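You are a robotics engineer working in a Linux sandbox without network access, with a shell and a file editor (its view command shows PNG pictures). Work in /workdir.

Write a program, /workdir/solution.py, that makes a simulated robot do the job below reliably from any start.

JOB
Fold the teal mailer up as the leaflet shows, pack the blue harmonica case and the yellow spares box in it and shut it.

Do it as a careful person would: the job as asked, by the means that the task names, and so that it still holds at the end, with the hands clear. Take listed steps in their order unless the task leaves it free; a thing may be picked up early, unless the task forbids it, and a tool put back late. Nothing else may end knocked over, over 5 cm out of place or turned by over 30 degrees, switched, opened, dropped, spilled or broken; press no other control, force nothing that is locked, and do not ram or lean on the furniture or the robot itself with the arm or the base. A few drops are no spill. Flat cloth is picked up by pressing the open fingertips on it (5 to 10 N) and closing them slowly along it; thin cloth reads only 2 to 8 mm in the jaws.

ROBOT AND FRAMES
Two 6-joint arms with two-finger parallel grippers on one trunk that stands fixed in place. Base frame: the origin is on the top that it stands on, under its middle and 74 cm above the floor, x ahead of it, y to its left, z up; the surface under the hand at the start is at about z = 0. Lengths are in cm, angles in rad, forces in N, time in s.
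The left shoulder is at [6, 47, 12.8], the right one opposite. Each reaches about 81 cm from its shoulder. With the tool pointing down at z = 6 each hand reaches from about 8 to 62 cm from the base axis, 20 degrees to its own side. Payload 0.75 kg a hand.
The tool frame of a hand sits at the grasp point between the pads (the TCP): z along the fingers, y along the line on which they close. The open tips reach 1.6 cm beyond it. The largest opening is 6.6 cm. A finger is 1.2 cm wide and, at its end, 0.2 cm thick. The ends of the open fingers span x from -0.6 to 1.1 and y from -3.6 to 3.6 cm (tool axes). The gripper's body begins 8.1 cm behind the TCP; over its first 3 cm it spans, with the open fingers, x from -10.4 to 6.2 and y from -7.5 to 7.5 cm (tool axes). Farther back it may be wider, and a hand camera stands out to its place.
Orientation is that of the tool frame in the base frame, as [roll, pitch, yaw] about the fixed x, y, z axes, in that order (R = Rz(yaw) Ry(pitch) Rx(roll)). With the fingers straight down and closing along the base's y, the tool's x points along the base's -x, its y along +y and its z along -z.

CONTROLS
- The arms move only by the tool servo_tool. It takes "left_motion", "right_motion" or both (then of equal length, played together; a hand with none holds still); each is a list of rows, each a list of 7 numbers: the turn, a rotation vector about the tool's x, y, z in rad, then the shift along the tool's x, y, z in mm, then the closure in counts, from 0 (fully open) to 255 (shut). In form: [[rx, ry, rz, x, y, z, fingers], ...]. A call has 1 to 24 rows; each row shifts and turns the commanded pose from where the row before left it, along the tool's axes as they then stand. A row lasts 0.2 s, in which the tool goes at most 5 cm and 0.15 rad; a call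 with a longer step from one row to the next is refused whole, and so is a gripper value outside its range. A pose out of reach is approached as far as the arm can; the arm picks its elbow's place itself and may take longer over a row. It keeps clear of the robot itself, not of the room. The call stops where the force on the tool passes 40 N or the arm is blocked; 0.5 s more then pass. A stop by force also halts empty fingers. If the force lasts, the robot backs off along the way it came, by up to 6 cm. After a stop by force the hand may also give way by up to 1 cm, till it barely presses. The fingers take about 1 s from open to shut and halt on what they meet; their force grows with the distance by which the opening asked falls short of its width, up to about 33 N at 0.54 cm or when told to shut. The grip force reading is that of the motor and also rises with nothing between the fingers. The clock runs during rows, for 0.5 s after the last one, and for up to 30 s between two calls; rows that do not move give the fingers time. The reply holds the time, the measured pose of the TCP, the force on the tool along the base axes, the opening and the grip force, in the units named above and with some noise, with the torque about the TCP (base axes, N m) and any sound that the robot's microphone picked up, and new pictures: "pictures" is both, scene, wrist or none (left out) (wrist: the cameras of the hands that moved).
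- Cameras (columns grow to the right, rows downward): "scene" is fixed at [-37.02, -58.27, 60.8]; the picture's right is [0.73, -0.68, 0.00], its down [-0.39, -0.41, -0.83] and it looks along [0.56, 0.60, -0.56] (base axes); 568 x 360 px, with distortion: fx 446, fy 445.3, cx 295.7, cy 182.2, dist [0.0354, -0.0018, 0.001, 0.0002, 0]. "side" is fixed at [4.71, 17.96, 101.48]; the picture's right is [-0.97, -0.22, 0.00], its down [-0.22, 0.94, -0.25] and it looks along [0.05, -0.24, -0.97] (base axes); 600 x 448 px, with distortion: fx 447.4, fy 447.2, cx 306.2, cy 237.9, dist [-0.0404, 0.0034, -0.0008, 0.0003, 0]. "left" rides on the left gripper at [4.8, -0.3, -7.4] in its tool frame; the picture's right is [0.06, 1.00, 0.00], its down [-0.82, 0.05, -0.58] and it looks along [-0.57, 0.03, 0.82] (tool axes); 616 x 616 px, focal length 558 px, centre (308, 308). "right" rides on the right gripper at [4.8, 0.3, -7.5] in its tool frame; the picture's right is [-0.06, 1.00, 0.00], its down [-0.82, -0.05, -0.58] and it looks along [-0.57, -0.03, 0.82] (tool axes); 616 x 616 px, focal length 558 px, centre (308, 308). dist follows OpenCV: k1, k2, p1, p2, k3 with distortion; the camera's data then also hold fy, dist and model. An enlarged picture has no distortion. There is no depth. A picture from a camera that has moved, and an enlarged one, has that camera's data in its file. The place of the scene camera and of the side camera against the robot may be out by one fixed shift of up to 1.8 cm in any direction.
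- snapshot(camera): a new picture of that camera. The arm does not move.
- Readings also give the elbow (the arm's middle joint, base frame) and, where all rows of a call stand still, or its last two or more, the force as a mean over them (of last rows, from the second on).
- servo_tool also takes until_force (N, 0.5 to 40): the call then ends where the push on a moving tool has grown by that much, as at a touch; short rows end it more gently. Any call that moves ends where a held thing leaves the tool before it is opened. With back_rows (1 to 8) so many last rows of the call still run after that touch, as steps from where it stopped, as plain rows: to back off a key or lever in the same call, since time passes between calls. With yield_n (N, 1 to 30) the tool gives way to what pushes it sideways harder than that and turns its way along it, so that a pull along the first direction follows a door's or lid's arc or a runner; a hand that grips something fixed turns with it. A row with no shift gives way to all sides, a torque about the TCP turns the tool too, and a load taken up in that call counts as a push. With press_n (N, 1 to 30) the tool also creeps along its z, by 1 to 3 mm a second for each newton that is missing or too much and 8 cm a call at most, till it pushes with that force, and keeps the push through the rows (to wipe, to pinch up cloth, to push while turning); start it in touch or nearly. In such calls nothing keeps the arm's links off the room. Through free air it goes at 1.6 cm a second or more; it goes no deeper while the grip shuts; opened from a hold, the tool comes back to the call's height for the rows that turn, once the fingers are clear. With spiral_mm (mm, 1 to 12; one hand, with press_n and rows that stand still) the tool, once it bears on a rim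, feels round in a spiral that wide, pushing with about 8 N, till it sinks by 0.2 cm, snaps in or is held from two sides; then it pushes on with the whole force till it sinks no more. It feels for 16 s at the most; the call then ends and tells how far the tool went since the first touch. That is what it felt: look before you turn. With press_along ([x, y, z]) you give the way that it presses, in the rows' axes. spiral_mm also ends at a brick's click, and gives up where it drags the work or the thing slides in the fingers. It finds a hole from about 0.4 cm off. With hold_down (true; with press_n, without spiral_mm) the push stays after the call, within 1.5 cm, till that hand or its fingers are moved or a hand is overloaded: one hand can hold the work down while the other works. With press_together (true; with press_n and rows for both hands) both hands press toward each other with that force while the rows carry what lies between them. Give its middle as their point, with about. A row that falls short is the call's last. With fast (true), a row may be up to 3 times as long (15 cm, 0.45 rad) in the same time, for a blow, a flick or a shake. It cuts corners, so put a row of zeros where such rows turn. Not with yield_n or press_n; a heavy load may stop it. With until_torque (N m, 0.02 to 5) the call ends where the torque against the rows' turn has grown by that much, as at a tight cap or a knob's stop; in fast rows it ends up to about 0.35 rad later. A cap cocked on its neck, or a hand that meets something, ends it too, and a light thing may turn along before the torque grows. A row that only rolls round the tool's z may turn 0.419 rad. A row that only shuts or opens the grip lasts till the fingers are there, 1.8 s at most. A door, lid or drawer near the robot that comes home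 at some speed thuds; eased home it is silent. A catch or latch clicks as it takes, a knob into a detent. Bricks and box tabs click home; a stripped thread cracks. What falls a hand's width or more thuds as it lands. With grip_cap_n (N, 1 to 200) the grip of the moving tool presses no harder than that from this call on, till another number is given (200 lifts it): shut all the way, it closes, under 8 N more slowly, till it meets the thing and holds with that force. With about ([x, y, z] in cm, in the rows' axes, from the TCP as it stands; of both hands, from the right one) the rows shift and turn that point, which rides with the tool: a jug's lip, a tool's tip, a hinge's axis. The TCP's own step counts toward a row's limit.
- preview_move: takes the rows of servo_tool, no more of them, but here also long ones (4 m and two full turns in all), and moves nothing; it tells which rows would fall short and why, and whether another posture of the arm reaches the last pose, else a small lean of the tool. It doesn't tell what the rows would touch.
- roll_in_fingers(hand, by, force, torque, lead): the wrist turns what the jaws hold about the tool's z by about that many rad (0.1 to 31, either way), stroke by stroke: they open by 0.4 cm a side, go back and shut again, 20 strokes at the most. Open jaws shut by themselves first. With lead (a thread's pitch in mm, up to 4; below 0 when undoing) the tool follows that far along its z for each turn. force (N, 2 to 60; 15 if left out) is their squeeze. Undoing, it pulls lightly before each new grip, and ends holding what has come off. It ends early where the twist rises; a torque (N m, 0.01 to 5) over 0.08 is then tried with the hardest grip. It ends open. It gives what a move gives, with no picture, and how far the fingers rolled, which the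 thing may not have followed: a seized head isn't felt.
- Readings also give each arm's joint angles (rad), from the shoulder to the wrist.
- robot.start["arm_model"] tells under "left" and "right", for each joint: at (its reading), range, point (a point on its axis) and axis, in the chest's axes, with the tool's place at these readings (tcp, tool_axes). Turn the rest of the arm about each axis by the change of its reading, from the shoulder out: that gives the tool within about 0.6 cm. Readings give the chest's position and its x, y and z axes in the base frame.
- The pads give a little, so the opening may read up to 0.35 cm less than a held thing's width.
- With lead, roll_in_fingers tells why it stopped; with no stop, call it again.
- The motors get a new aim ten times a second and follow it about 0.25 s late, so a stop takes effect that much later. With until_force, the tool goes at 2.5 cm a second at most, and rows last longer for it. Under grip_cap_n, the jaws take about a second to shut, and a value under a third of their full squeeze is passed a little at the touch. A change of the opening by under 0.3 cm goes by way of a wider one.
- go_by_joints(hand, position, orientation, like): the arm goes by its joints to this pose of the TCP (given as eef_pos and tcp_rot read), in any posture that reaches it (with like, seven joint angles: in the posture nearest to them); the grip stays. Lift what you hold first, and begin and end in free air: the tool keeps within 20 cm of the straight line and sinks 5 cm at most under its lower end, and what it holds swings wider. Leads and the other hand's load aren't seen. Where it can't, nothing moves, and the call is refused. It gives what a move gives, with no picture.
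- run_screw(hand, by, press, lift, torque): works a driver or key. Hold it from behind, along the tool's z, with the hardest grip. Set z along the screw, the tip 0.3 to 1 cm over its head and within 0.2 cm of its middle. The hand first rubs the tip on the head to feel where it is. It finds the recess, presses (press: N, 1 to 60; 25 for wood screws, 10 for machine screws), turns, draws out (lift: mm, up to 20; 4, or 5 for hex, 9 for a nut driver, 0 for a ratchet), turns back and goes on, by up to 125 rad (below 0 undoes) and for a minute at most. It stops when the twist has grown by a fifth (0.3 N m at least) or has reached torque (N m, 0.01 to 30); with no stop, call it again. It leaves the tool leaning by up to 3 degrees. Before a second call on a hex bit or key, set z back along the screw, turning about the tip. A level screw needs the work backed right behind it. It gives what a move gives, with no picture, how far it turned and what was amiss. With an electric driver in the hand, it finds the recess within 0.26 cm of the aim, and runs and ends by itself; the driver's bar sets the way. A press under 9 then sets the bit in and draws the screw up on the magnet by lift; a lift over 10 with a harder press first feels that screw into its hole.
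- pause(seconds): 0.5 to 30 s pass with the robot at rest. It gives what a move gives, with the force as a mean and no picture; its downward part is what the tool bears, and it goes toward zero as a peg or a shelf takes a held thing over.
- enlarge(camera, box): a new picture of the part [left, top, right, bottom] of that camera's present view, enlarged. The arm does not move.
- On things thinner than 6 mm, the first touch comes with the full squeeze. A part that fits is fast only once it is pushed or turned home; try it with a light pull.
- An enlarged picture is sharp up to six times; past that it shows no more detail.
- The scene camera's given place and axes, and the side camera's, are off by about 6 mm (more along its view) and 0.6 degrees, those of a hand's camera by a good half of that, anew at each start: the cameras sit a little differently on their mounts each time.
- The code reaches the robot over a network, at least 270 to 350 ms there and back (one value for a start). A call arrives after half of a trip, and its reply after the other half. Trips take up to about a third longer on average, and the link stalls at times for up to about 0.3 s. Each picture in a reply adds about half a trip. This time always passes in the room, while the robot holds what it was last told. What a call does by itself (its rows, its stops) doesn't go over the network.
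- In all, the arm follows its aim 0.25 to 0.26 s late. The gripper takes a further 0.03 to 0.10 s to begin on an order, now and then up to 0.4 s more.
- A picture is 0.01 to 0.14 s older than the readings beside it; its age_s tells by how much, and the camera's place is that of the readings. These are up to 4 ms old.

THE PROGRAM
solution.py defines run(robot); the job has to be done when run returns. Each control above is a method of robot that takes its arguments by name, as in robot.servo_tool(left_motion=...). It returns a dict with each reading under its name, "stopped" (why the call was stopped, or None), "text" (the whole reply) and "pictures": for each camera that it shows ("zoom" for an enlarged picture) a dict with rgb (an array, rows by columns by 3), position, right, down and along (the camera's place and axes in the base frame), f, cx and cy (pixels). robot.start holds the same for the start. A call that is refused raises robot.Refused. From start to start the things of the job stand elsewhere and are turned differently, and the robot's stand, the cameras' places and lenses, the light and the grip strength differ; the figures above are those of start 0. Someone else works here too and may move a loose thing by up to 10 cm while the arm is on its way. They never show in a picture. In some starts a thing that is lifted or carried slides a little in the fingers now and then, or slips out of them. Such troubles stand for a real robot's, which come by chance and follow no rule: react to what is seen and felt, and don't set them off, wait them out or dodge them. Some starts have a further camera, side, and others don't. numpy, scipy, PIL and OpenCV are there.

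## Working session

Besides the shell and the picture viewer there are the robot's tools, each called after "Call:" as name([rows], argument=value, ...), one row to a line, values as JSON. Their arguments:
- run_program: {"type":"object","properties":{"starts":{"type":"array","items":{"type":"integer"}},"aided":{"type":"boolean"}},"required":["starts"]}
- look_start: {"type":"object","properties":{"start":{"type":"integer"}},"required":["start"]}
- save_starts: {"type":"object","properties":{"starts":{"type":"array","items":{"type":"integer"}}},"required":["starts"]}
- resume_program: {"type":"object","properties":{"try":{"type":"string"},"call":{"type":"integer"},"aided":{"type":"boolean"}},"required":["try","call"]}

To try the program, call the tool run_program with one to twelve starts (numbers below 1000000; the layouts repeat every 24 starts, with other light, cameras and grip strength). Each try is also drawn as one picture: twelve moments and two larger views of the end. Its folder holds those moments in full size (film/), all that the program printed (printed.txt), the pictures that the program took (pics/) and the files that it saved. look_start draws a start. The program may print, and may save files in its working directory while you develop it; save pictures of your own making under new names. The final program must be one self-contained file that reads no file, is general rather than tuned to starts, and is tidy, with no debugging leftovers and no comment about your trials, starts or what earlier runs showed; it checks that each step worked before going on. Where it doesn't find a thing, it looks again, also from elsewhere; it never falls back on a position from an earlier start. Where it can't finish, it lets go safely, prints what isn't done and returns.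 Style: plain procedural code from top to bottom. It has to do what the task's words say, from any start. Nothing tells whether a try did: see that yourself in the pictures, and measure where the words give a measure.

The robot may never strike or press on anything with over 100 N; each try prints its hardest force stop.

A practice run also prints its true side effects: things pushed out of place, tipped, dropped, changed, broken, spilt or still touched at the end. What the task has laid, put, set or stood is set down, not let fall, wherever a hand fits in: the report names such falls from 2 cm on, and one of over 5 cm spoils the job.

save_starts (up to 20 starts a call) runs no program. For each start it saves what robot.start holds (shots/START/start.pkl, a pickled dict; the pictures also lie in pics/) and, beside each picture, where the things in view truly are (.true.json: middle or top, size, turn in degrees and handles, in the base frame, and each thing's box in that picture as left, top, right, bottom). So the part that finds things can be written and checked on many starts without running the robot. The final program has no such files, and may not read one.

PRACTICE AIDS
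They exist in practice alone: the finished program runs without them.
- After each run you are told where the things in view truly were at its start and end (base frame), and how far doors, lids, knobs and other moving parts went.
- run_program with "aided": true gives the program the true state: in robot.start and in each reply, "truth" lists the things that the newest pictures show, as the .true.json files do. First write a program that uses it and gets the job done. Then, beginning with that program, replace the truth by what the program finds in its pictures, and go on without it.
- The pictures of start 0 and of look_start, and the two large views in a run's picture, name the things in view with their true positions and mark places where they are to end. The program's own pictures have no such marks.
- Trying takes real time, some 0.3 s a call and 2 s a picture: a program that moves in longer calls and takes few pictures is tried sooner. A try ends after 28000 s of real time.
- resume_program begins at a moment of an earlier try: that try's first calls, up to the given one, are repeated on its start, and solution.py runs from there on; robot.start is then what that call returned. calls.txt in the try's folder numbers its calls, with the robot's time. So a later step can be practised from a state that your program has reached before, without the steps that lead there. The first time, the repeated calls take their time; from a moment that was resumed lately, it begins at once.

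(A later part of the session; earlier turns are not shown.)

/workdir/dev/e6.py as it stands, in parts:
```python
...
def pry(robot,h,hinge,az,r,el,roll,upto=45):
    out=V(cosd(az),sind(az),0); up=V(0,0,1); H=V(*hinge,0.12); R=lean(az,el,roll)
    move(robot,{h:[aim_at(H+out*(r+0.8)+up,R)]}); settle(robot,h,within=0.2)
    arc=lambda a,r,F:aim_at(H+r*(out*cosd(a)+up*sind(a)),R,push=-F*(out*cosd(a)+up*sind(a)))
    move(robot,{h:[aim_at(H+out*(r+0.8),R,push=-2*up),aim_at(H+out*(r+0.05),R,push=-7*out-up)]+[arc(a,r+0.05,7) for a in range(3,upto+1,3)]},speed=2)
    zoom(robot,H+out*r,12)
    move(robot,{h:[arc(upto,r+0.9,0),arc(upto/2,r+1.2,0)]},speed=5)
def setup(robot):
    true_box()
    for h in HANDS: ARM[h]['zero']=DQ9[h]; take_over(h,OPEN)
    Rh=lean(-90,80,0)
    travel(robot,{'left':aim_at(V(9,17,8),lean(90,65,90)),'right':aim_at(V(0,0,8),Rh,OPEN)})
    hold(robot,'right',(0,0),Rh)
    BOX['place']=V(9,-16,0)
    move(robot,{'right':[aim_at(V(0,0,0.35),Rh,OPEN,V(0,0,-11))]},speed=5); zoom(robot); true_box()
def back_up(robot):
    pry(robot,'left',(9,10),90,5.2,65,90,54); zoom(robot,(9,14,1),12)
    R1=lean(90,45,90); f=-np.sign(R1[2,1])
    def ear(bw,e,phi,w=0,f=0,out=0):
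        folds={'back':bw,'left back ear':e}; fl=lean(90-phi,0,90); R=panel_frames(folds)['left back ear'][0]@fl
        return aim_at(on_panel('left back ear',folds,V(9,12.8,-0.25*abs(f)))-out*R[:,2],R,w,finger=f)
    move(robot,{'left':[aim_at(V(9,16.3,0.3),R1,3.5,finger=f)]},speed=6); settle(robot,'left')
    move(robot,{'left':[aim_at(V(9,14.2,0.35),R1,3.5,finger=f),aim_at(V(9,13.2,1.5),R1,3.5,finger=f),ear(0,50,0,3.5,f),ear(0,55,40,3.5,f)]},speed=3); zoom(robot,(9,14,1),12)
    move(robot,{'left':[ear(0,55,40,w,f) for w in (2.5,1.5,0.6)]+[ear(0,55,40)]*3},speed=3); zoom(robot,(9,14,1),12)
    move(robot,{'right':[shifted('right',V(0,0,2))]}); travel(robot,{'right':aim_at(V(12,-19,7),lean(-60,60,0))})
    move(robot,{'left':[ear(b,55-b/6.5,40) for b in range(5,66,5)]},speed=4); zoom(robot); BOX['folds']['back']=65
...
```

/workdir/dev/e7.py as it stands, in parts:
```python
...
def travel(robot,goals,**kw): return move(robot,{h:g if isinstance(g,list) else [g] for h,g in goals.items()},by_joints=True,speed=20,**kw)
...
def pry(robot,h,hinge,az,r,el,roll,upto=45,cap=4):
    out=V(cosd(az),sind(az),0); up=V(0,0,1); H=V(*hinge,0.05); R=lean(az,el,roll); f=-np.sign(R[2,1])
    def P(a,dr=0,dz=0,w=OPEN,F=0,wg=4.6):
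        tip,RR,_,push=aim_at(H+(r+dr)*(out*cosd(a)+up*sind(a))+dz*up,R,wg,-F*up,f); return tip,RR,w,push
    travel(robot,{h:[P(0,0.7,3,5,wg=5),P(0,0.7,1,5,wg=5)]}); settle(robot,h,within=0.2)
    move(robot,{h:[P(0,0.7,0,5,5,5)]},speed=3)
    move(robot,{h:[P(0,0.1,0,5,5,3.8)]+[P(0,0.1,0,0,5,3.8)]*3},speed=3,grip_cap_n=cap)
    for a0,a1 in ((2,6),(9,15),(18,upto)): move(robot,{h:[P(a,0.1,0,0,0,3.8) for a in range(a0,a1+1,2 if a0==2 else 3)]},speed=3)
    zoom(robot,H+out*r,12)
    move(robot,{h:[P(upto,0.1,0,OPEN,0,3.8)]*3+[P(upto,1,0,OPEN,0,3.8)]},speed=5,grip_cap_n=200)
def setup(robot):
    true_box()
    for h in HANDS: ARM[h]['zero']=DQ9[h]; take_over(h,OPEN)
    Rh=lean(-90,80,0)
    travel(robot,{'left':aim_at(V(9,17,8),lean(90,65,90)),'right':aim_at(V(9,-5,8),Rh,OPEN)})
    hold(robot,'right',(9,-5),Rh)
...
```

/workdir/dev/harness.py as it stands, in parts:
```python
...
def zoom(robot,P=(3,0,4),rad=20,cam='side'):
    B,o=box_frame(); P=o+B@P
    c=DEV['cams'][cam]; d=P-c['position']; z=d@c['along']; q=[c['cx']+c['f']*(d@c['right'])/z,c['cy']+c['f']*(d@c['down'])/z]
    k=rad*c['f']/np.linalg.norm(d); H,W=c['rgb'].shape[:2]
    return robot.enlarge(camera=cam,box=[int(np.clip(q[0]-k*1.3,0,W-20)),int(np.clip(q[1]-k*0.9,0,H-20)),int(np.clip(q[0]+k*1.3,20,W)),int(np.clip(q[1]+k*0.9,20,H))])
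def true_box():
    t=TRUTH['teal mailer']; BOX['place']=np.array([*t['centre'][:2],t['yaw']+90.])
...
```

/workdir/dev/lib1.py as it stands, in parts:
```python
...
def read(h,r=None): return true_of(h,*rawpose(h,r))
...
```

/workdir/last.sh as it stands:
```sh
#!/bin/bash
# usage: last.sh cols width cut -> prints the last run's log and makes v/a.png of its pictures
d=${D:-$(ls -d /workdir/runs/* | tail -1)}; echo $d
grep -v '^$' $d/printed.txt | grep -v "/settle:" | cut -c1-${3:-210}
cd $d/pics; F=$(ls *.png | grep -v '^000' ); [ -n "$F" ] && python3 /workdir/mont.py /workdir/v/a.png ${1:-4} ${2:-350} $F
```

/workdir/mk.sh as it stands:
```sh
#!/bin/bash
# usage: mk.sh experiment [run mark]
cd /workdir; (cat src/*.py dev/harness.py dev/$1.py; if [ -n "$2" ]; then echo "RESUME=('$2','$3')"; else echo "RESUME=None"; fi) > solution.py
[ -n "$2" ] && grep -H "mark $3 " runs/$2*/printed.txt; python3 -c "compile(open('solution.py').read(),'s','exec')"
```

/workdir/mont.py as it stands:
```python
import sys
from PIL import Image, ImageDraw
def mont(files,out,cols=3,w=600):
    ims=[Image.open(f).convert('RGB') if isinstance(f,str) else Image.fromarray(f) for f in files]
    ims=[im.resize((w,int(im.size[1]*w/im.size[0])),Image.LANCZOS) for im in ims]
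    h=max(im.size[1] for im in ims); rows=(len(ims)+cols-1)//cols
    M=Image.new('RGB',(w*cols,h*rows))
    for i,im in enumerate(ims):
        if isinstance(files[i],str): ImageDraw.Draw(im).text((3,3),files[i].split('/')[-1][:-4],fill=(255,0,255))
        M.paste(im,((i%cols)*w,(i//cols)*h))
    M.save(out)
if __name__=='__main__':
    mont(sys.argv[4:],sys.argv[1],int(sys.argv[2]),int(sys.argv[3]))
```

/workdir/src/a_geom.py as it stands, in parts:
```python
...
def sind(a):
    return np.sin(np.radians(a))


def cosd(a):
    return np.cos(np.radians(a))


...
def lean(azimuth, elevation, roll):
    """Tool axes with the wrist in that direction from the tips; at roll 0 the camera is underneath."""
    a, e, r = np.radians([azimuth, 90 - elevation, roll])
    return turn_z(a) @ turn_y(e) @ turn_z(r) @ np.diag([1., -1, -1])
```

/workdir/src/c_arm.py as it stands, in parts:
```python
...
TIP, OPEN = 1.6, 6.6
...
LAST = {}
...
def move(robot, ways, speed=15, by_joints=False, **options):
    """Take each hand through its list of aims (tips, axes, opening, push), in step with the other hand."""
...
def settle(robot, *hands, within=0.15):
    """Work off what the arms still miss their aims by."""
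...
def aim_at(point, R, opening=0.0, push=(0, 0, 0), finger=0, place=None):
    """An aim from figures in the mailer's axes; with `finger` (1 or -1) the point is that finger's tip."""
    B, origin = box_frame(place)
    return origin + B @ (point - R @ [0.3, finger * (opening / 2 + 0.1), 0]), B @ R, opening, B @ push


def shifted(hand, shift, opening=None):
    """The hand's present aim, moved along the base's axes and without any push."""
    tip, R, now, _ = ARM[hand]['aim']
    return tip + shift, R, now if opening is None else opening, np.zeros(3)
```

Call:
run_program(starts=[9], aided=true)

```text
start 9: the program ran to its end; ended at 74 s after 35 calls; force stops 0; side effects: harp mailer back is still touched; picture: runs/013_start9/film.png
truly, at the start (base frame, cm): teal mailer middle [12.3, -14.1, 0.2], turned -93.0 degrees; blue harmonica case middle [12.8, 26.3, 1.8], turned -109.0 degrees; teal mailer inside top [12.7, -14.2, 0.3], turned -93.0 degrees; yellow spares box middle [6.0, 28.7, 1.3], turned -109.0 degrees; teal mailer left lid wing middle [31.2, -3.1, 0.2], turned to 0.0 degrees (shut 90.0, open 0.0); teal mailer lid middle [30.7, -15.0, 0.2], turned to -0.0 degrees (shut 90.0, open 0.0); teal mailer tuck flap middle [39.5, -15.5, 0.2], turned to -0.0 degrees (shut 90.0, open 0.0); teal mailer left back ear middle [22.0, -2.1, 0.2], turned to 0.0 degrees (shut 90.0, open 0.0); mailer leaflet middle [55.9, -16.1, 13.3], turned -106.0 degrees; teal mailer back wall middle [21.6, -14.6, 0.2], turned to -0.0 degrees (shut 90.0, open 0.0); teal mailer right lid wing middle [30.1, -26.9, 0.2], turned to 0.0 degrees (shut 90.0, open 0.0); teal mailer left outer wall middle [13.0, -0.2, 0.2], turned to -0.0 degrees (shut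 90.0, open 0.0); teal mailer right back ear middle [20.8, -27.1, 0.2], turned to 0.0 degrees (shut 90.0, open 0.0); teal mailer left wall top middle [13.2, 3.8, 0.2], turned to 0.0 degrees (shut 90.0, open 0.0); teal mailer left inner wall middle [13.4, 7.7, 0.2], turned to 0.0 degrees (shut 90.0, open 0.0); red patch lead middle [41.2, 24.2, 0.3]
truly, at the end (base frame, cm): teal mailer middle [12.3, -14.1, 0.2], turned -93.0 degrees; blue harmonica case middle [12.8, 26.3, 1.8], turned -109.0 degrees; teal mailer inside top [12.7, -14.1, 0.3], turned -93.0 degrees; yellow spares box middle [6.0, 28.7, 1.3], turned -109.0 degrees; teal mailer back wall middle [21.6, -14.6, 0.2], turned to 0.1 degrees (shut 90.0, open 0.0); teal mailer right back ear middle [20.8, -27.1, 0.2], turned to 0.1 degrees (shut 90.0, open 0.0); teal mailer left inner wall middle [13.4, 7.8, 0.2], turned to -0.0 degrees (shut 90.0, open 0.0); teal mailer left wall top middle [13.2, 3.9, 0.2], turned to -0.0 degrees (shut 90.0, open 0.0); teal mailer lid middle [30.7, -15.0, 0.2], turned to 0.0 degrees (shut 90.0, open 0.0); teal mailer left outer wall middle [13.0, -0.1, 0.2], turned to 0.0 degrees (shut 90.0, open 0.0); teal mailer right lid wing middle [30.1, -26.9, 0.2], turned to 0.1 degrees (shut 90.0, open 0.0); teal mailer right outer wall middle [11.6, -28.1, 0.2], turned to 0.1 degrees (shut 90.0, open 0.0); teal mailer left back ear middle [22.1, -2.1, 0.2], turned to 0.0 degrees (shut 90.0, open 0.0); teal mailer left front ear middle [3.8, -1.1, 0.2], turned to -0.0 degrees (shut 90.0, open 0.0); teal mailer right wall top middle [11.4, -32.1, 0.2], turned to -0.0 degrees (shut 90.0, open 0.0); teal mailer tuck flap middle [39.5, -15.5, 0.2], turned to -0.0 degrees (shut 90.0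, open 0.0)
truly, parts that move: teal mailer left lid wing turns from 90 (shut) to 0 (open) degrees: 0 at the start, 0 to 0 on the way, -0 at the end; teal mailer lid turns from 90 (shut) to 0 (open) degrees: -0 at the start, -0 to -0 on the way, 0 at the end; teal mailer tuck flap turns from 90 (shut) to 0 (open) degrees: -0 at the start, -0 to -0 on the way, -0 at the end; teal mailer left back ear turns from 90 (shut) to 0 (open) degrees: 0 at the start, 0 to 0 on the way, 0 at the end; teal mailer back wall turns from 90 (shut) to 0 (open) degrees: -0 at the start, -0 to 0.1 on the way, 0.1 at the end; teal mailer right lid wing turns from 90 (shut) to 0 (open) degrees: 0 at the start, 0 to 0.1 on the way, 0.1 at the end; teal mailer left outer wall turns from 90 (shut) to 0 (open) degrees: -0 at the start, -0 to -0 on the way, 0 at the end; teal mailer right back ear turns from 90 (shut) to 0 (open) degrees: 0 at the start, 0 to 0.1 on the way, 0.1 at the end
```

```bash
cd /workdir; ./last.sh
```

```text
/workdir/runs/013_start9
1 t=3.5 setup/travel:357 | l 8.9 17.1 7.7 e -1 1 -3 F 2 -3 6 w 0.00 | r 9.0 -5.1 8.2 e 0 -1 2 F 7 11 1 w 6.61 
2 t=5.0 setup/hold:359 | r 9.1 -5.1 1.3 e 1 -1 -0 F 1 1 7 w 6.61 
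3 t=6.4 setup/hold:360 | r 9.0 -5.1 0.3 e -0 -1 -0 F -1 -3 22 w 6.61 
=== mark setup at call 3
4 t=8.0 pry/travel:357 | l 8.8 13.7 1.8 e -2 1 -3 F 2 -3 6 w 5.01 
8 t=13.2 tests/pry:366 | l 9.2 13.8 1.0 e 2 3 -1 F -1 6 15 w 5.04 
9 t=19.8 tests/pry:367 | l 9.2 14.0 1.0 e 2 5 1 F -0 8 22 w 4.65 
10 t=21.5 tests/pry:368 | l 9.2 13.8 1.4 e 2 3 -1 F -0 -2 -9 w 3.42 
11 t=23.5 tests/pry:368 | l 9.1 13.4 2.3 e 1 1 0 F -1 -1 -8 w 0.00 
12 t=26.4 tests/pry:368 | l 9.0 12.1 4.5 e -0 1 -1 F -5 16 -2 w 0.00 
13 t=None pry/zoom:336 side box[12.3, -14.1, 0.2] yaw-3
14 t=28.5 tests/pry:370 | l 9.0 12.5 5.2 e -0 -1 -1 F 5 -16 -4 w 6.58 
15 t=30.4 pry/travel:357 | l 19.1 13.9 1.3 e -3 2 -2 F -6 10 3 w 4.98 
17 t=32.9 tests/pry:366 | l 19.4 13.8 0.3 e 0 1 -2 F 4 -5 14 w 5.01 
18 t=39.5 tests/pry:367 | l 19.4 14.0 0.3 e 0 3 -1 F -1 4 15 w 4.70 
19 t=41.7 tests/pry:368 | l 19.5 13.6 1.2 e 1 -1 1 F 4 -7 -5 w 3.02 
20 t=43.3 tests/pry:368 | l 19.4 13.5 1.9 e 0 0 -1 F 3 -5 -6 w 0.11 
21 t=46.2 tests/pry:368 | l 19.4 11.8 5.1 e 0 -0 1 F -12 22 -2 w 0.00 
22 t=None pry/zoom:336 side box[12.3, -14.1, 0.2] yaw-3
23 t=49.2 tests/pry:370 | l 19.3 12.3 5.3 e -1 -1 -3 F 10 -19 -0 w 6.61 
24 t=51.5 pry/travel:357 | l 0.2 23.6 2.2 e 2 -0 5 F 1 -2 7 w 5.01 
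28 t=56.6 tests/pry:366 | l -0.1 23.7 0.7 e -1 2 -0 F 3 -2 21 w 5.04 
29 t=63.6 tests/pry:367 | l -0.1 24.2 0.5 e -1 6 -0 F 2 13 20 w 4.17 
30 t=65.6 tests/pry:368 | l -0.0 23.5 1.5 e -0 -0 2 F 1 0 -6 w 2.52 
31 t=67.1 tests/pry:368 | l 0.0 23.3 2.4 e 0 -1 -1 F 0 2 -9 w 0.00 
32 t=69.9 tests/pry:368 | l 0.1 21.5 5.5 e 1 1 -2 F -2 14 -2 w 0.00 
33 t=None pry/zoom:336 side box[12.3, -14.1, 0.2] yaw-3
34 t=72.9 tests/pry:370 | l 0.1 22.0 6.3 e 1 -1 -0 F 2 -14 -2 w 6.61 
35 t=None tests/zoom:336 side box[12.3, -14.1, 0.2] yaw-3
=== mark tests at call 35
```

View /workdir/v/a.png

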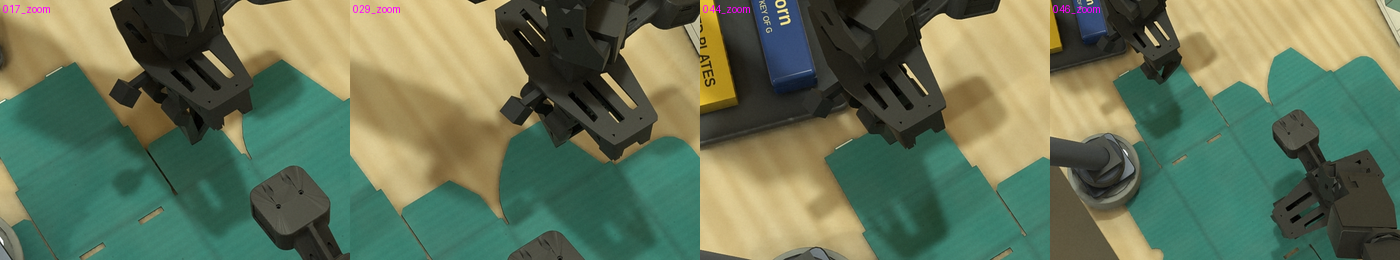

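```bash
cd /workdir; python3 - <<'E'
s=open('dev/e7.py').read()
a=s.index('    travel(robot,{h:[P(0'); b=s.index('def setup')
s=s[:a]+'''    travel(robot,{h:[P(0,0.7,3,wg=OPEN),P(0,0.7,1,wg=OPEN)]}); settle(robot,h,within=0.2)
    move(robot,{h:[P(0,0.7,0,OPEN,3,OPEN)]},speed=3)
    move(robot,{h:[P(0,-0.4,0,OPEN,2,OPEN)]},speed=3)
    move(robot,{h:[P(0,-0.3,0,0,2,5.8)]},speed=1,grip_cap_n=cap)
    for a0,a1 in ((2,6),(9,15),(18,upto)): move(robot,{h:[P(a,0,0,0,0,5.4) for a in range(a0,a1+1,2 if a0==2 else 3)]},speed=3)
    zoom(robot,H+out*r,12)
    move(robot,{h:[P(upto,0,0,OPEN,0,5.4)]+[P(upto,1,0,OPEN,0,5.4)]},speed=5,grip_cap_n=200)
'''+s[b:]
open('dev/e7.py','w').write(s)
E
./mk.sh e7; python3 dry.py 9
```

```text
=== mark setup at call 3
=== mark tests at call 31
```

Call:
run_program(starts=[9], aided=true)

```text
start 9: the program ran to its end; ended at 62 s after 39 calls; force stops 0; side effects: harp mailer back is still touched; picture: runs/014_start9/film.png
truly, at the start (base frame, cm): teal mailer middle [12.3, -14.1, 0.2], turned -93.0 degrees; blue harmonica case middle [12.8, 26.3, 1.8], turned -109.0 degrees; teal mailer inside top [12.7, -14.2, 0.3], turned -93.0 degrees; yellow spares box middle [6.0, 28.7, 1.3], turned -109.0 degrees; teal mailer left lid wing middle [31.2, -3.1, 0.2], turned to 0.0 degrees (shut 90.0, open 0.0); teal mailer lid middle [30.7, -15.0, 0.2], turned to -0.0 degrees (shut 90.0, open 0.0); teal mailer tuck flap middle [39.5, -15.5, 0.2], turned to -0.0 degrees (shut 90.0, open 0.0); teal mailer left back ear middle [22.0, -2.1, 0.2], turned to 0.0 degrees (shut 90.0, open 0.0); mailer leaflet middle [55.9, -16.1, 13.3], turned -106.0 degrees; teal mailer back wall middle [21.6, -14.6, 0.2], turned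 to -0.0 degrees (shut 90.0, open 0.0); teal mailer right lid wing middle [30.1, -26.9, 0.2], turned to 0.0 degrees (shut 90.0, open 0.0); teal mailer left outer wall middle [13.0, -0.2, 0.2], turned to -0.0 degrees (shut 90.0, open 0.0); teal mailer right back ear middle [20.8, -27.1, 0.2], turned to 0.0 degrees (shut 90.0, open 0.0); teal mailer left wall top middle [13.2, 3.8, 0.2], turned to 0.0 degrees (shut 90.0, open 0.0); teal mailer left inner wall middle [13.4, 7.7, 0.2], turned to 0.0 degrees (shut 90.0, open 0.0); red patch lead middle [41.2, 24.2, 0.3]
truly, at the end (base frame, cm): teal mailer middle [12.4, -14.1, 0.2], turned -93.0 degrees; blue harmonica case middle [12.8, 26.3, 1.8], turned -109.0 degrees; teal mailer inside top [12.8, -14.1, 0.3], turned -93.0 degrees; yellow spares box middle [6.0, 28.7, 1.3], turned -109.0 degrees; teal mailer back wall middle [21.7, -14.6, 0.2], turned to 0.0 degrees (shut 90.0, open 0.0); teal mailer left inner wall middle [13.6, 7.6, 1.4], turned to 20.9 degrees (shut 90.0, open 0.0); teal mailer right back ear middle [20.8, -27.1, 0.2], turned to 0.1 degrees (shut 90.0, open 0.0); teal mailer left wall top middle [13.4, 3.9, 0.2], turned to -0.1 degrees (shut 90.0, open 0.0); teal mailer lid middle [30.8, -15.1, 0.2], turned to 0.0 degrees (shut 90.0, open 0.0); teal mailer left outer wall middle [13.2, -0.1, 0.2], turned to 0.1 degrees (shut 90.0, open 0.0); teal mailer right lid wing middle [30.0, -27.0, 0.2], turned to 0.1 degrees (shut 90.0, open 0.0); teal mailer right outer wall middle [11.6, -28.0, 0.2], turned to 0.0 degrees (shut 90.0, open 0.0); teal mailer left back ear middle [22.2, -2.1, 0.2], turned to 0.5 degrees (shut 90.0, open 0.0); teal mailer left front ear middle [3.9, -1.0, 0.2], turned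 to -0.0 degrees (shut 90.0, open 0.0); teal mailer right wall top middle [11.3, -32.0, 0.2], turned to -0.0 degrees (shut 90.0, open 0.0); teal mailer tuck flap middle [39.5, -15.6, 0.2], turned to -0.0 degrees (shut 90.0, open 0.0)
truly, parts that move: teal mailer left lid wing turns from 90 (shut) to 0 (open) degrees: 0 at the start, 0 to 1 on the way, 1 at the end; teal mailer lid turns from 90 (shut) to 0 (open) degrees: -0 at the start, -0 to -0 on the way, 0 at the end; teal mailer tuck flap turns from 90 (shut) to 0 (open) degrees: -0 at the start, -0 to -0 on the way, -0 at the end; teal mailer left back ear turns from 90 (shut) to 0 (open) degrees: 0 at the start, 0 to 0.6 on the way, 0.5 at the end; teal mailer back wall turns from 90 (shut) to 0 (open) degrees: -0 at the start, -0 to -0 on the way, 0 at the end; teal mailer right lid wing turns from 90 (shut) to 0 (open) degrees: 0 at the start, 0 to 0.1 on the way, 0.1 at the end; teal mailer left outer wall turns from 90 (shut) to 0 (open) degrees: -0 at the start, -0.1 to 1.7 on the way, 0.1 at the end; teal mailer right back ear turns from 90 (shut) to 0 (open) degrees: 0 at the start, 0 to 0.1 on the way, 0.1 at the end
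```

```bash
cd /workdir; ./last.sh
```

```text
/workdir/runs/014_start9
1 t=3.5 setup/travel:357 | l 9.0 17.2 7.7 e -0 2 -3 F 3 -3 6 w 0.00 | r 9.1 -5.1 8.2 e 1 -1 2 F 7 11 1 w 6.61 
2 t=5.0 setup/hold:359 | r 9.0 -5.1 1.3 e -0 -1 0 F 1 1 8 w 6.61 
3 t=6.4 setup/hold:360 | r 9.0 -5.1 0.3 e -0 -1 -0 F 0 -3 24 w 6.61 
=== mark setup at call 3
4 t=8.0 pry/travel:357 | l 8.8 13.0 2.1 e -2 2 -4 F 1 -2 5 w 6.61 
7 t=12.1 tests/pry:366 | l 9.2 13.1 1.4 e 2 3 -1 F -1 -1 12 w 6.61 
8 t=13.4 tests/pry:367 | l 9.3 12.3 1.4 e 3 6 -1 F -7 23 8 w 6.61 
9 t=15.4 tests/pry:368 | l 9.3 12.6 1.2 e 3 5 -1 F 3 -3 -2 w 5.57 
10 t=16.8 tests/pry:369 | l 9.3 12.9 1.7 e 3 2 -1 F 3 -4 -6 w 4.34 
11 t=18.4 tests/pry:369 | l 9.1 12.9 2.3 e 1 4 -3 F 0 2 -8 w 1.99 
12 t=21.2 tests/pry:369 | l 9.1 11.2 4.8 e 1 1 -1 F -6 16 -1 w 0.00 
13 t=None pry/zoom:336 side box[12.3, -14.1, 0.2] yaw-3
14 t=24.7 tests/pry:371 | l 9.1 11.8 5.4 e 1 -0 -2 F 6 -16 -3 w 6.61 
15 t=26.4 pry/travel:357 | l 19.4 13.1 1.5 e -0 2 -2 F -5 8 2 w 6.61 
19 t=31.5 tests/pry:366 | l 19.2 13.1 0.5 e -2 2 -2 F 3 -6 11 w 6.61 
20 t=32.7 tests/pry:367 | l 19.5 12.4 0.5 e 1 6 -2 F -13 26 2 w 6.61 
21 t=34.7 tests/pry:368 | l 19.6 12.7 0.4 e 2 4 -2 F 8 -10 -1 w 5.85 
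22 t=36.2 tests/pry:369 | l 19.7 13.0 1.0 e 3 3 -2 F 8 -13 -5 w 5.15 
23 t=37.7 tests/pry:369 | l 19.4 12.7 2.1 e 0 1 -1 F -2 3 -9 w 2.94 
24 t=40.6 tests/pry:369 | l 19.5 10.9 5.2 e 1 -0 2 F -12 23 -4 w 0.00 
25 t=None pry/zoom:336 side box[12.4, -14.1, 0.2] yaw-3
26 t=42.5 tests/pry:371 | l 19.4 11.7 5.5 e -0 1 -3 F 12 -22 -1 w 5.88 
27 t=44.8 pry/travel:357 | l -0.0 22.9 2.4 e -0 1 4 F 2 -2 6 w 6.58 
31 t=49.9 tests/pry:366 | l -0.1 23.0 0.9 e -1 2 -0 F 0 -3 16 w 6.58 
32 t=51.2 tests/pry:367 | l 0.1 22.4 0.8 e 1 7 -1 F -3 21 13 w 6.61 
33 t=52.8 tests/pry:368 | l 0.1 22.6 0.7 e 1 4 -1 F 1 -5 2 w 5.77 
34 t=54.4 tests/pry:369 | l 0.2 22.9 1.3 e 2 2 -2 F 2 -0 -7 w 5.04 
35 t=55.8 tests/pry:369 | l 0.1 22.9 2.3 e 1 4 -3 F -1 11 -9 w 4.79 
36 t=59.1 tests/pry:369 | l 0.1 20.6 6.3 e 1 0 5 F -4 23 7 w 4.37 
37 t=None pry/zoom:336 side box[12.4, -14.1, 0.2] yaw-3 LIW=45 LWT=6
38 t=61.7 tests/pry:371 | l 0.0 21.2 6.8 e 0 -1 3 F 3 -14 0 w 6.58 
39 t=None tests/zoom:336 side box[12.4, -14.1, 0.2] yaw-3 LIW=21
=== mark tests at call 39
```

View /workdir/v/a.png

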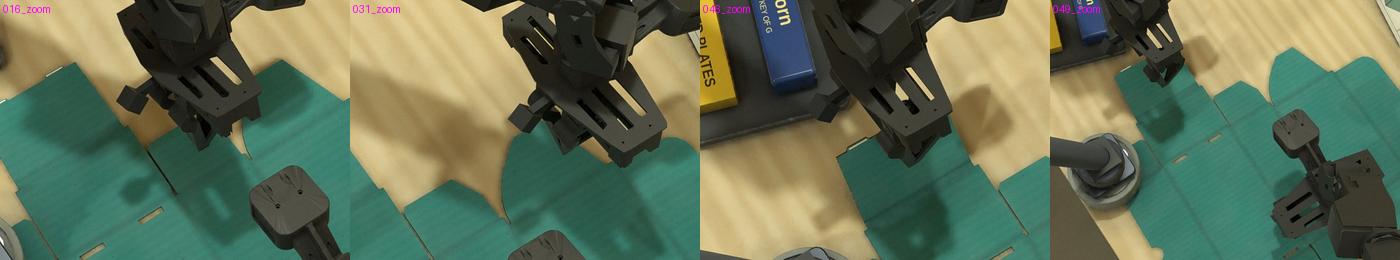

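```bash
cd /workdir; cat > dev/prim.py <<'E'
def V(*a): return np.array(a,float)
def travel(robot,goals,**kw): return move(robot,{h:g if isinstance(g,list) else [g] for h,g in goals.items()},by_joints=True,speed=20,**kw)
def hold(robot,h,uv,R,force=11):
    move(robot,{h:[aim_at(V(*uv,1.3),R,OPEN)]}); settle(robot,h,within=0.3)
    move(robot,{h:[aim_at(V(*uv,0.35),R,OPEN),aim_at(V(*uv,0.35),R,OPEN,V(0,0,-force))]},speed=3)
def pry(robot,h,hinge,az,r,el,roll,upto=45,cap=7):
    out=V(cosd(az),sind(az),0); up=V(0,0,1); H=V(*hinge,0.05); R=lean(az,el,roll); f=-np.sign(R[2,1])
    def P(a,dr=0,dz=0,w=OPEN,F=0,wg=OPEN):
        tip,RR,_,push=aim_at(H+(r+dr)*(out*cosd(a)+up*sind(a))+dz*up,R,wg,-F*up,f); return tip,RR,w,push
    travel(robot,{h:[P(0,0.7,3),P(0,0.7,1)]}); settle(robot,h,within=0.25)
    move(robot,{h:[P(0,0.7,0,OPEN,3)]},speed=3)
    move(robot,{h:[P(0,-0.4,0,OPEN,2)]},speed=3)
    move(robot,{h:[P(0,-0.2,0,0,2,5.4)]*2},speed=1,grip_cap_n=cap)
    move(robot,{h:[P(a,-0.4,0,0,0,5.5) for a in range(3,upto+1,3)]},speed=3)
    zoom(robot,H+out*r,12)
    move(robot,{h:[P(upto,0.3,0,OPEN,0,5.4)]*2},speed=5,grip_cap_n=200)
    return P
E
python3 - <<'E'
s=open('dev/e6.py').read()
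s=s[s.index('def setup'):]
s=s.replace("65,90,54); zoom(robot,(9,14,1),12)","70,90,45)").replace("lean(90,65,90))","lean(90,65,90),OPEN)")
s=s.replace("move(robot,{'left':[aim_at(V(9,16.3,0.3),R1,3.5,finger=f)]},speed=6)","travel(robot,{'left':[aim_at(V(9,16.3,3),R1,3.5,finger=f),aim_at(V(9,16.3,0.5),R1,3.5,finger=f)]})").replace("14.2,0.35","14.2,0.5")
open('dev/e6.py','w').write(s)
E
sed -i 's#dev/harness.py dev#dev/harness.py dev/prim.py dev#' mk.sh
./mk.sh e6; python3 dry.py 9 | head -5
```

```text
=== mark setup at call 5
t=19 back_up/pry:369  arms 2.60 cam@15/15
t=27 back_up:388  l q5 0.24 @6/17
t=36 back_up:391  l mast 2.43 cam@13/13
=== mark back_up at call 21
```

Call:
run_program(starts=[9], aided=true)

```text
start 9: the program ran to its end; ended at 86 s after 47 calls; force stops 0; side effects: harp mailer left inner is still touched; picture: runs/015_start9/film.png
truly, at the start (base frame, cm): teal mailer middle [12.3, -14.1, 0.2], turned -93.0 degrees; blue harmonica case middle [12.8, 26.3, 1.8], turned -109.0 degrees; teal mailer inside top [12.7, -14.2, 0.3], turned -93.0 degrees; yellow spares box middle [6.0, 28.7, 1.3], turned -109.0 degrees; teal mailer left lid wing middle [31.2, -3.1, 0.2], turned to 0.0 degrees (shut 90.0, open 0.0); teal mailer lid middle [30.7, -15.0, 0.2], turned to -0.0 degrees (shut 90.0, open 0.0); teal mailer tuck flap middle [39.5, -15.5, 0.2], turned to -0.0 degrees (shut 90.0, open 0.0); teal mailer left back ear middle [22.0, -2.1, 0.2], turned to 0.0 degrees (shut 90.0, open 0.0); mailer leaflet middle [55.9, -16.1, 13.3], turned -106.0 degrees; teal mailer back wall middle [21.6, -14.6, 0.2], turned to -0.0 degrees (shut 90.0, open 0.0); teal mailer right lid wing middle [30.1, -26.9, 0.2], turned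 to 0.0 degrees (shut 90.0, open 0.0); teal mailer left outer wall middle [13.0, -0.2, 0.2], turned to -0.0 degrees (shut 90.0, open 0.0); teal mailer right back ear middle [20.8, -27.1, 0.2], turned to 0.0 degrees (shut 90.0, open 0.0); teal mailer left wall top middle [13.2, 3.8, 0.2], turned to 0.0 degrees (shut 90.0, open 0.0); teal mailer left inner wall middle [13.4, 7.7, 0.2], turned to 0.0 degrees (shut 90.0, open 0.0); red patch lead middle [41.2, 24.2, 0.3]
truly, at the end (base frame, cm): teal mailer middle [16.5, -17.9, 0.2], turned -97.0 degrees; blue harmonica case middle [12.8, 26.3, 1.8], turned -109.0 degrees; teal mailer inside top [16.9, -17.9, 0.3], turned -97.0 degrees; yellow spares box middle [6.0, 28.7, 1.3], turned -109.0 degrees; teal mailer left inner wall middle [19.1, 3.9, 0.2], turned to 0.2 degrees (shut 90.0, open 0.0); teal mailer left wall top middle [18.6, 0.0, 0.2], turned to -0.2 degrees (shut 90.0, open 0.0); teal mailer right back ear middle [24.1, -31.4, 0.2], turned to 0.0 degrees (shut 90.0, open 0.0); teal mailer left outer wall middle [18.2, -4.0, 0.2], turned to -0.0 degrees (shut 90.0, open 0.0); teal mailer back wall middle [25.8, -19.0, 0.2], turned to 0.0 degrees (shut 90.0, open 0.0); teal mailer right lid wing middle [33.4, -31.9, 0.2], turned to 0.0 degrees (shut 90.0, open 0.0); teal mailer right outer wall middle [14.8, -31.8, 0.2], turned to -0.0 degrees (shut 90.0, open 0.0); teal mailer left back ear middle [27.1, -6.5, 0.2], turned to 0.4 degrees (shut 90.0, open 0.0); teal mailer right wall top middle [14.4, -35.7, 0.2], turned to 0.0 degrees (shut 90.0, open 0.0); teal mailer lid middle [34.8, -20.1, 0.2], turned to 0.0 degrees (shut 90.0, open 0.0); teal mailer left front ear middle [8.9, -4.3, 0.2], turned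 to 0.0 degrees (shut 90.0, open 0.0); teal mailer right inner wall middle [13.9, -39.6, 0.2], turned to 0.0 degrees (shut 90.0, open 0.0)
truly, parts that move: teal mailer left lid wing turns from 90 (shut) to 0 (open) degrees: 0 at the start, 0 to 0 on the way, 0 at the end; teal mailer lid turns from 90 (shut) to 0 (open) degrees: -0 at the start, -0 to -0 on the way, 0 at the end; teal mailer tuck flap turns from 90 (shut) to 0 (open) degrees: -0 at the start, -0 to -0 on the way, -0 at the end; teal mailer left back ear turns from 90 (shut) to 0 (open) degrees: 0 at the start, 0 to 0.4 on the way, 0.4 at the end; teal mailer back wall turns from 90 (shut) to 0 (open) degrees: -0 at the start, -0 to -0 on the way, 0 at the end; teal mailer right lid wing turns from 90 (shut) to 0 (open) degrees: 0 at the start, 0 to 0 on the way, 0 at the end; teal mailer left outer wall turns from 90 (shut) to 0 (open) degrees: -0 at the start, -0 to 0.1 on the way, -0 at the end; teal mailer right back ear turns from 90 (shut) to 0 (open) degrees: 0 at the start, 0 to 0 on the way, 0 at the end
```

```bash
cd /workdir; ./last.sh
```

```text
/workdir/runs/015_start9
1 t=3.5 setup/travel:357 | l 8.9 17.1 7.7 e -1 1 -3 F 2 -3 6 w 6.61 | r 0.2 -0.1 8.1 e 2 -1 1 F 3 14 0 w 6.61 
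2 t=5.0 setup/hold:359 | r 0.1 -0.2 1.3 e 1 -2 -0 F 1 2 7 w 6.61 
3 t=6.4 setup/hold:360 | r 0.1 -0.1 0.4 e 1 -1 0 F 1 -0 28 w 6.58 
4 t=8.2 setup:380 | r 0.5 0.1 0.5 e 5 1 1 F 6 14 8 w 6.50 
5 t=None setup/zoom:336 side box[10.0, -15.5, 0.2] yaw-2
=== mark setup at call 5
6 t=10.1 pry/travel:357 | l 8.8 13.1 1.6 e -2 4 -6 F -2 5 3 w 6.61 
9 t=14.0 back_up/pry:366 | l 9.1 12.9 1.1 e 1 2 -1 F -0 -1 15 w 6.61 
10 t=15.2 back_up/pry:367 | l 9.2 12.0 1.1 e 2 4 -1 F -5 22 6 w 6.61 
11 t=17.1 back_up/pry:368 | l 9.2 12.7 0.8 e 2 3 -2 F 3 -8 -2 w 4.79 
12 t=21.0 back_up/pry:369 | l 9.0 10.9 4.2 e 0 2 -2 F -5 19 -1 w 0.00 
13 t=None pry/zoom:336 side box[9.7, -16.0, 0.2] yaw-4
14 t=22.7 back_up/pry:371 | l 9.0 11.4 4.6 e 0 1 -3 F 2 -10 -6 w 6.16 
15 t=25.4 back_up/travel:357 | l 9.1 15.1 2.0 e 1 1 1 F 1 -1 4 w 3.47 
19 t=33.8 back_up:388 | l 9.1 10.5 3.2 e 1 2 -1 F -11 16 2 w 3.47 
20 t=None back_up/zoom:336 side box[9.7, -16.0, 0.2] yaw-4
21 t=36.3 back_up:389 | l 9.1 11.6 2.0 e 1 0 -4 F 12 -17 -5 w 0.00 
22 t=None back_up/zoom:336 side box[9.7, -16.0, 0.2] yaw-4
23 t=37.9 back_up:390 | r -0.9 -0.6 2.2 e 1 -1 -2 F 1 1 -10 w 6.61 
24 t=40.7 back_up/travel:357 | r 12.0 -18.8 7.0 e -1 2 0 F -1 1 3 w 0.00 
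25 t=44.2 back_up:391 | l 5.4 12.0 4.1 e 1 0 1 F 2 -16 -3 w 0.00 
26 t=None back_up/zoom:336 side box[9.6, -16.1, 0.2] yaw-4
=== mark back_up at call 26
27 t=47.4 back_over/travel:357 | r 10.1 -16.8 5.6 e 2 2 1 F -8 1 5 w 0.00 
28 t=49.4 back_over:398 | r 10.1 -8.2 5.7 e 2 1 2 F -7 -3 6 w 0.00 
30 t=51.9 back_over:398 | r 9.0 -8.2 6.1 e 1 1 1 F 11 1 -10 w 0.00 
31 t=None back_over/zoom:336 side box[9.6, -16.1, 0.2] yaw-4
32 t=55.0 back_over:399 | l 4.1 15.2 9.1 e 2 -0 2 F 3 -15 -4 w 1.99 
33 t=57.7 back_over/travel:357 | l 1.0 21.5 5.3 e -0 -0 3 F 2 -14 -2 w 6.58 
34 t=58.9 back_over/hold:359 | l 1.0 21.6 1.3 e 0 1 0 F -0 -4 7 w 6.58 
35 t=60.4 back_over/hold:360 | l 1.1 21.5 0.5 e 1 -0 2 F 2 4 24 w 6.58 
36 t=None back_over/zoom:336 side box[9.6, -16.1, 0.2] yaw-4
37 t=62.6 back_over:402 | r 6.7 -8.3 6.9 e 0 -0 2 F 11 1 -9 w 0.00 
38 t=65.8 back_over:404 | l -0.2 21.1 0.5 e -12 -4 2 F -14 11 17 w 6.52 | r 6.5 -8.3 6.6 e -2 0 -2 F -10 -1 4 w 0.00 
39 t=None back_over/zoom:336 side box[16.4, -17.8, 0.2] yaw-7
40 t=70.2 back_over:405 | r 1.8 -8.3 5.6 e 1 0 1 F 12 3 -7 w 0.00 
41 t=None back_over/zoom:336 side box[16.4, -17.9, 0.2] yaw-7
42 t=74.4 back_over:406 | r 9.3 -8.1 5.6 e -0 2 -1 F -9 0 5 w 0.00 
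43 t=None back_over/zoom:336 side box[16.5, -17.9, 0.2] yaw-7
44 t=79.8 back_over:407 | r -0.4 -8.2 2.9 e 0 1 0 F 2 -1 8 w 0.00 
45 t=None back_over/zoom:336 side box[16.5, -17.9, 0.2] yaw-7
46 t=84.9 back_over:408 | r 8.4 -8.3 6.3 e 0 -0 0 F -8 1 4 w 0.00 
47 t=None back_over/zoom:336 side box[16.5, -17.9, 0.2] yaw-7
=== mark back_over at call 47
```

View /workdir/v/a.png

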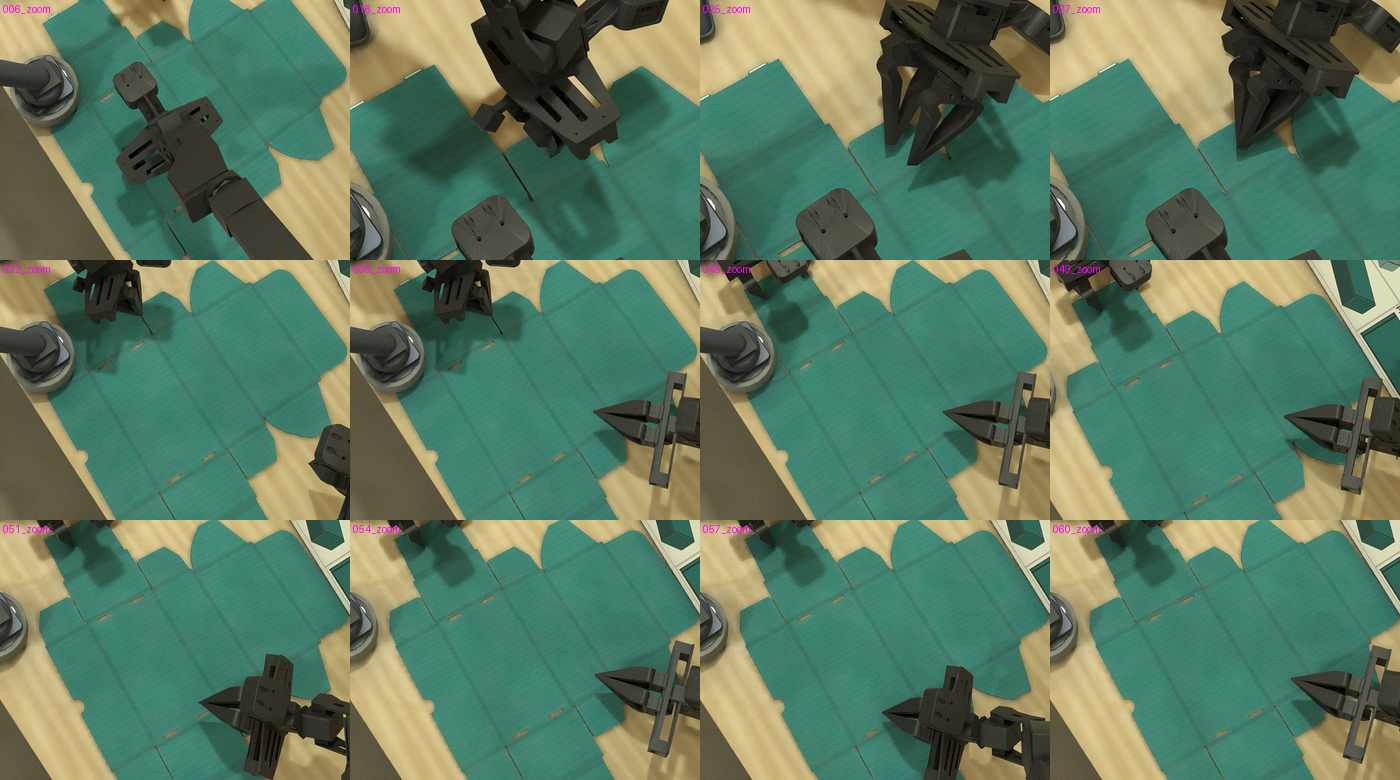

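```bash
cd /workdir; python3 - <<'E'
s=open('dev/e6.py').read()
s=s.replace("speed=5); zoom(robot); true_box()\ndef back_up","speed=5)\n    move(robot,{'right':[shifted('right',V(0,0,1.5)),aim_at(V(9.5,-5,2),Rh,OPEN)]}); hold(robot,'right',(9.5,-5),Rh); zoom(robot); true_box()\ndef back_up")
open('dev/e6.py','w').write(s)
s=open('dev/prim.py').read()
s=s.replace("    zoom(robot,H+out*r,12)\n","    zoom(robot,H+out*r,12); assert DEV.get('dry') or LAST[h+'_width']>2\n")
open('dev/prim.py','w').write(s)
E
./mk.sh e6; python3 dry.py 9 | head -5
```

```text
=== mark setup at call 8
t=23 back_up/pry:369  arms 2.33 rail@15/15
t=24 back_up/pry:371  arms 2.96 rail@1/2
t=31 back_up:389  l q5 0.24 @6/17
t=41 back_up:392  l mast 2.43 cam@13/13
```

Call:
run_program(starts=[9], aided=true)

```text
start 9: the program ran to its end; ended at 89 s after 48 calls; force stops 1, the hardest at 40 N; side effects: harp mailer left inner is still touched; picture: runs/016_start9/film.png
truly, at the start (base frame, cm): teal mailer middle [12.3, -14.1, 0.2], turned -93.0 degrees; blue harmonica case middle [12.8, 26.3, 1.8], turned -109.0 degrees; teal mailer inside top [12.7, -14.2, 0.3], turned -93.0 degrees; yellow spares box middle [6.0, 28.7, 1.3], turned -109.0 degrees; teal mailer left lid wing middle [31.2, -3.1, 0.2], turned to 0.0 degrees (shut 90.0, open 0.0); teal mailer lid middle [30.7, -15.0, 0.2], turned to -0.0 degrees (shut 90.0, open 0.0); teal mailer tuck flap middle [39.5, -15.5, 0.2], turned to -0.0 degrees (shut 90.0, open 0.0); teal mailer left back ear middle [22.0, -2.1, 0.2], turned to 0.0 degrees (shut 90.0, open 0.0); mailer leaflet middle [55.9, -16.1, 13.3], turned -106.0 degrees; teal mailer back wall middle [21.6, -14.6, 0.2], turned to -0.0 degrees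 (shut 90.0, open 0.0); teal mailer right lid wing middle [30.1, -26.9, 0.2], turned to 0.0 degrees (shut 90.0, open 0.0); teal mailer left outer wall middle [13.0, -0.2, 0.2], turned to -0.0 degrees (shut 90.0, open 0.0); teal mailer right back ear middle [20.8, -27.1, 0.2], turned to 0.0 degrees (shut 90.0, open 0.0); teal mailer left wall top middle [13.2, 3.8, 0.2], turned to 0.0 degrees (shut 90.0, open 0.0); teal mailer left inner wall middle [13.4, 7.7, 0.2], turned to 0.0 degrees (shut 90.0, open 0.0); red patch lead middle [41.2, 24.2, 0.3]
truly, at the end (base frame, cm): teal mailer middle [2.2, -9.6, 0.2], turned -132.0 degrees; blue harmonica case middle [12.8, 26.3, 1.8], turned -109.0 degrees; teal mailer inside top [2.5, -9.9, 0.3], turned -132.0 degrees; yellow spares box middle [6.0, 28.7, 1.3], turned -109.0 degrees; teal mailer tuck flap middle [19.6, -25.3, 11.3], turned to 1.2 degrees (shut 90.0, open 0.0); teal mailer left inner wall middle [16.9, 6.6, 0.2], turned to 0.1 degrees (shut 90.0, open 0.0); teal mailer lid middle [14.7, -20.9, 5.5], turned to 28.8 degrees (shut 90.0, open 0.0); teal mailer left wall top middle [14.3, 3.7, 0.2], turned to -0.1 degrees (shut 90.0, open 0.0); teal mailer left outer wall middle [11.6, 0.8, 0.2], turned to 0.0 degrees (shut 90.0, open 0.0); teal mailer right lid wing middle [6.7, -29.7, 5.5], turned to 1.3 degrees (shut 90.0, open 0.0); teal mailer left back ear middle [16.9, -6.4, 2.1], turned to 28.0 degrees (shut 90.0, open 0.0); teal mailer back wall middle [9.1, -15.8, 1.0], turned to 13.0 degrees (shut 90.0, open 0.0); teal mailer left lid wing middle [22.7, -12.0, 5.4], turned to 0.3 degrees (shut 90.0, open 0.0); teal mailer left front ear middle [3.8, 5.8, 0.2], turned to 1.4 degrees (shut 90.0,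 open 0.0); teal mailer right back ear middle [0.6, -25.0, 0.9], turned to 0.1 degrees (shut 90.0, open 0.0); goods tray middle [9.4, 27.5, 0.6], turned 161.0 degrees
truly, parts that move: teal mailer left lid wing turns from 90 (shut) to 0 (open) degrees: 0 at the start, 0 to 0.3 on the way, 0.3 at the end; teal mailer lid turns from 90 (shut) to 0 (open) degrees: -0 at the start, -0 to 61.6 on the way, 28.8 at the end; teal mailer tuck flap turns from 90 (shut) to 0 (open) degrees: -0 at the start, -0.4 to 3.6 on the way, 1.2 at the end; teal mailer left back ear turns from 90 (shut) to 0 (open) degrees: 0 at the start, 0 to 57.8 on the way, 28 at the end; teal mailer back wall turns from 90 (shut) to 0 (open) degrees: -0 at the start, -0.1 to 56.5 on the way, 13 at the end; teal mailer right lid wing turns from 90 (shut) to 0 (open) degrees: 0 at the start, 0 to 4.7 on the way, 1.3 at the end; teal mailer left outer wall turns from 90 (shut) to 0 (open) degrees: -0 at the start, -0 to 4.4 on the way, 0 at the end; teal mailer right back ear turns from 90 (shut) to 0 (open) degrees: 0 at the start, 0 to 0.1 on the way, 0.1 at the end
```

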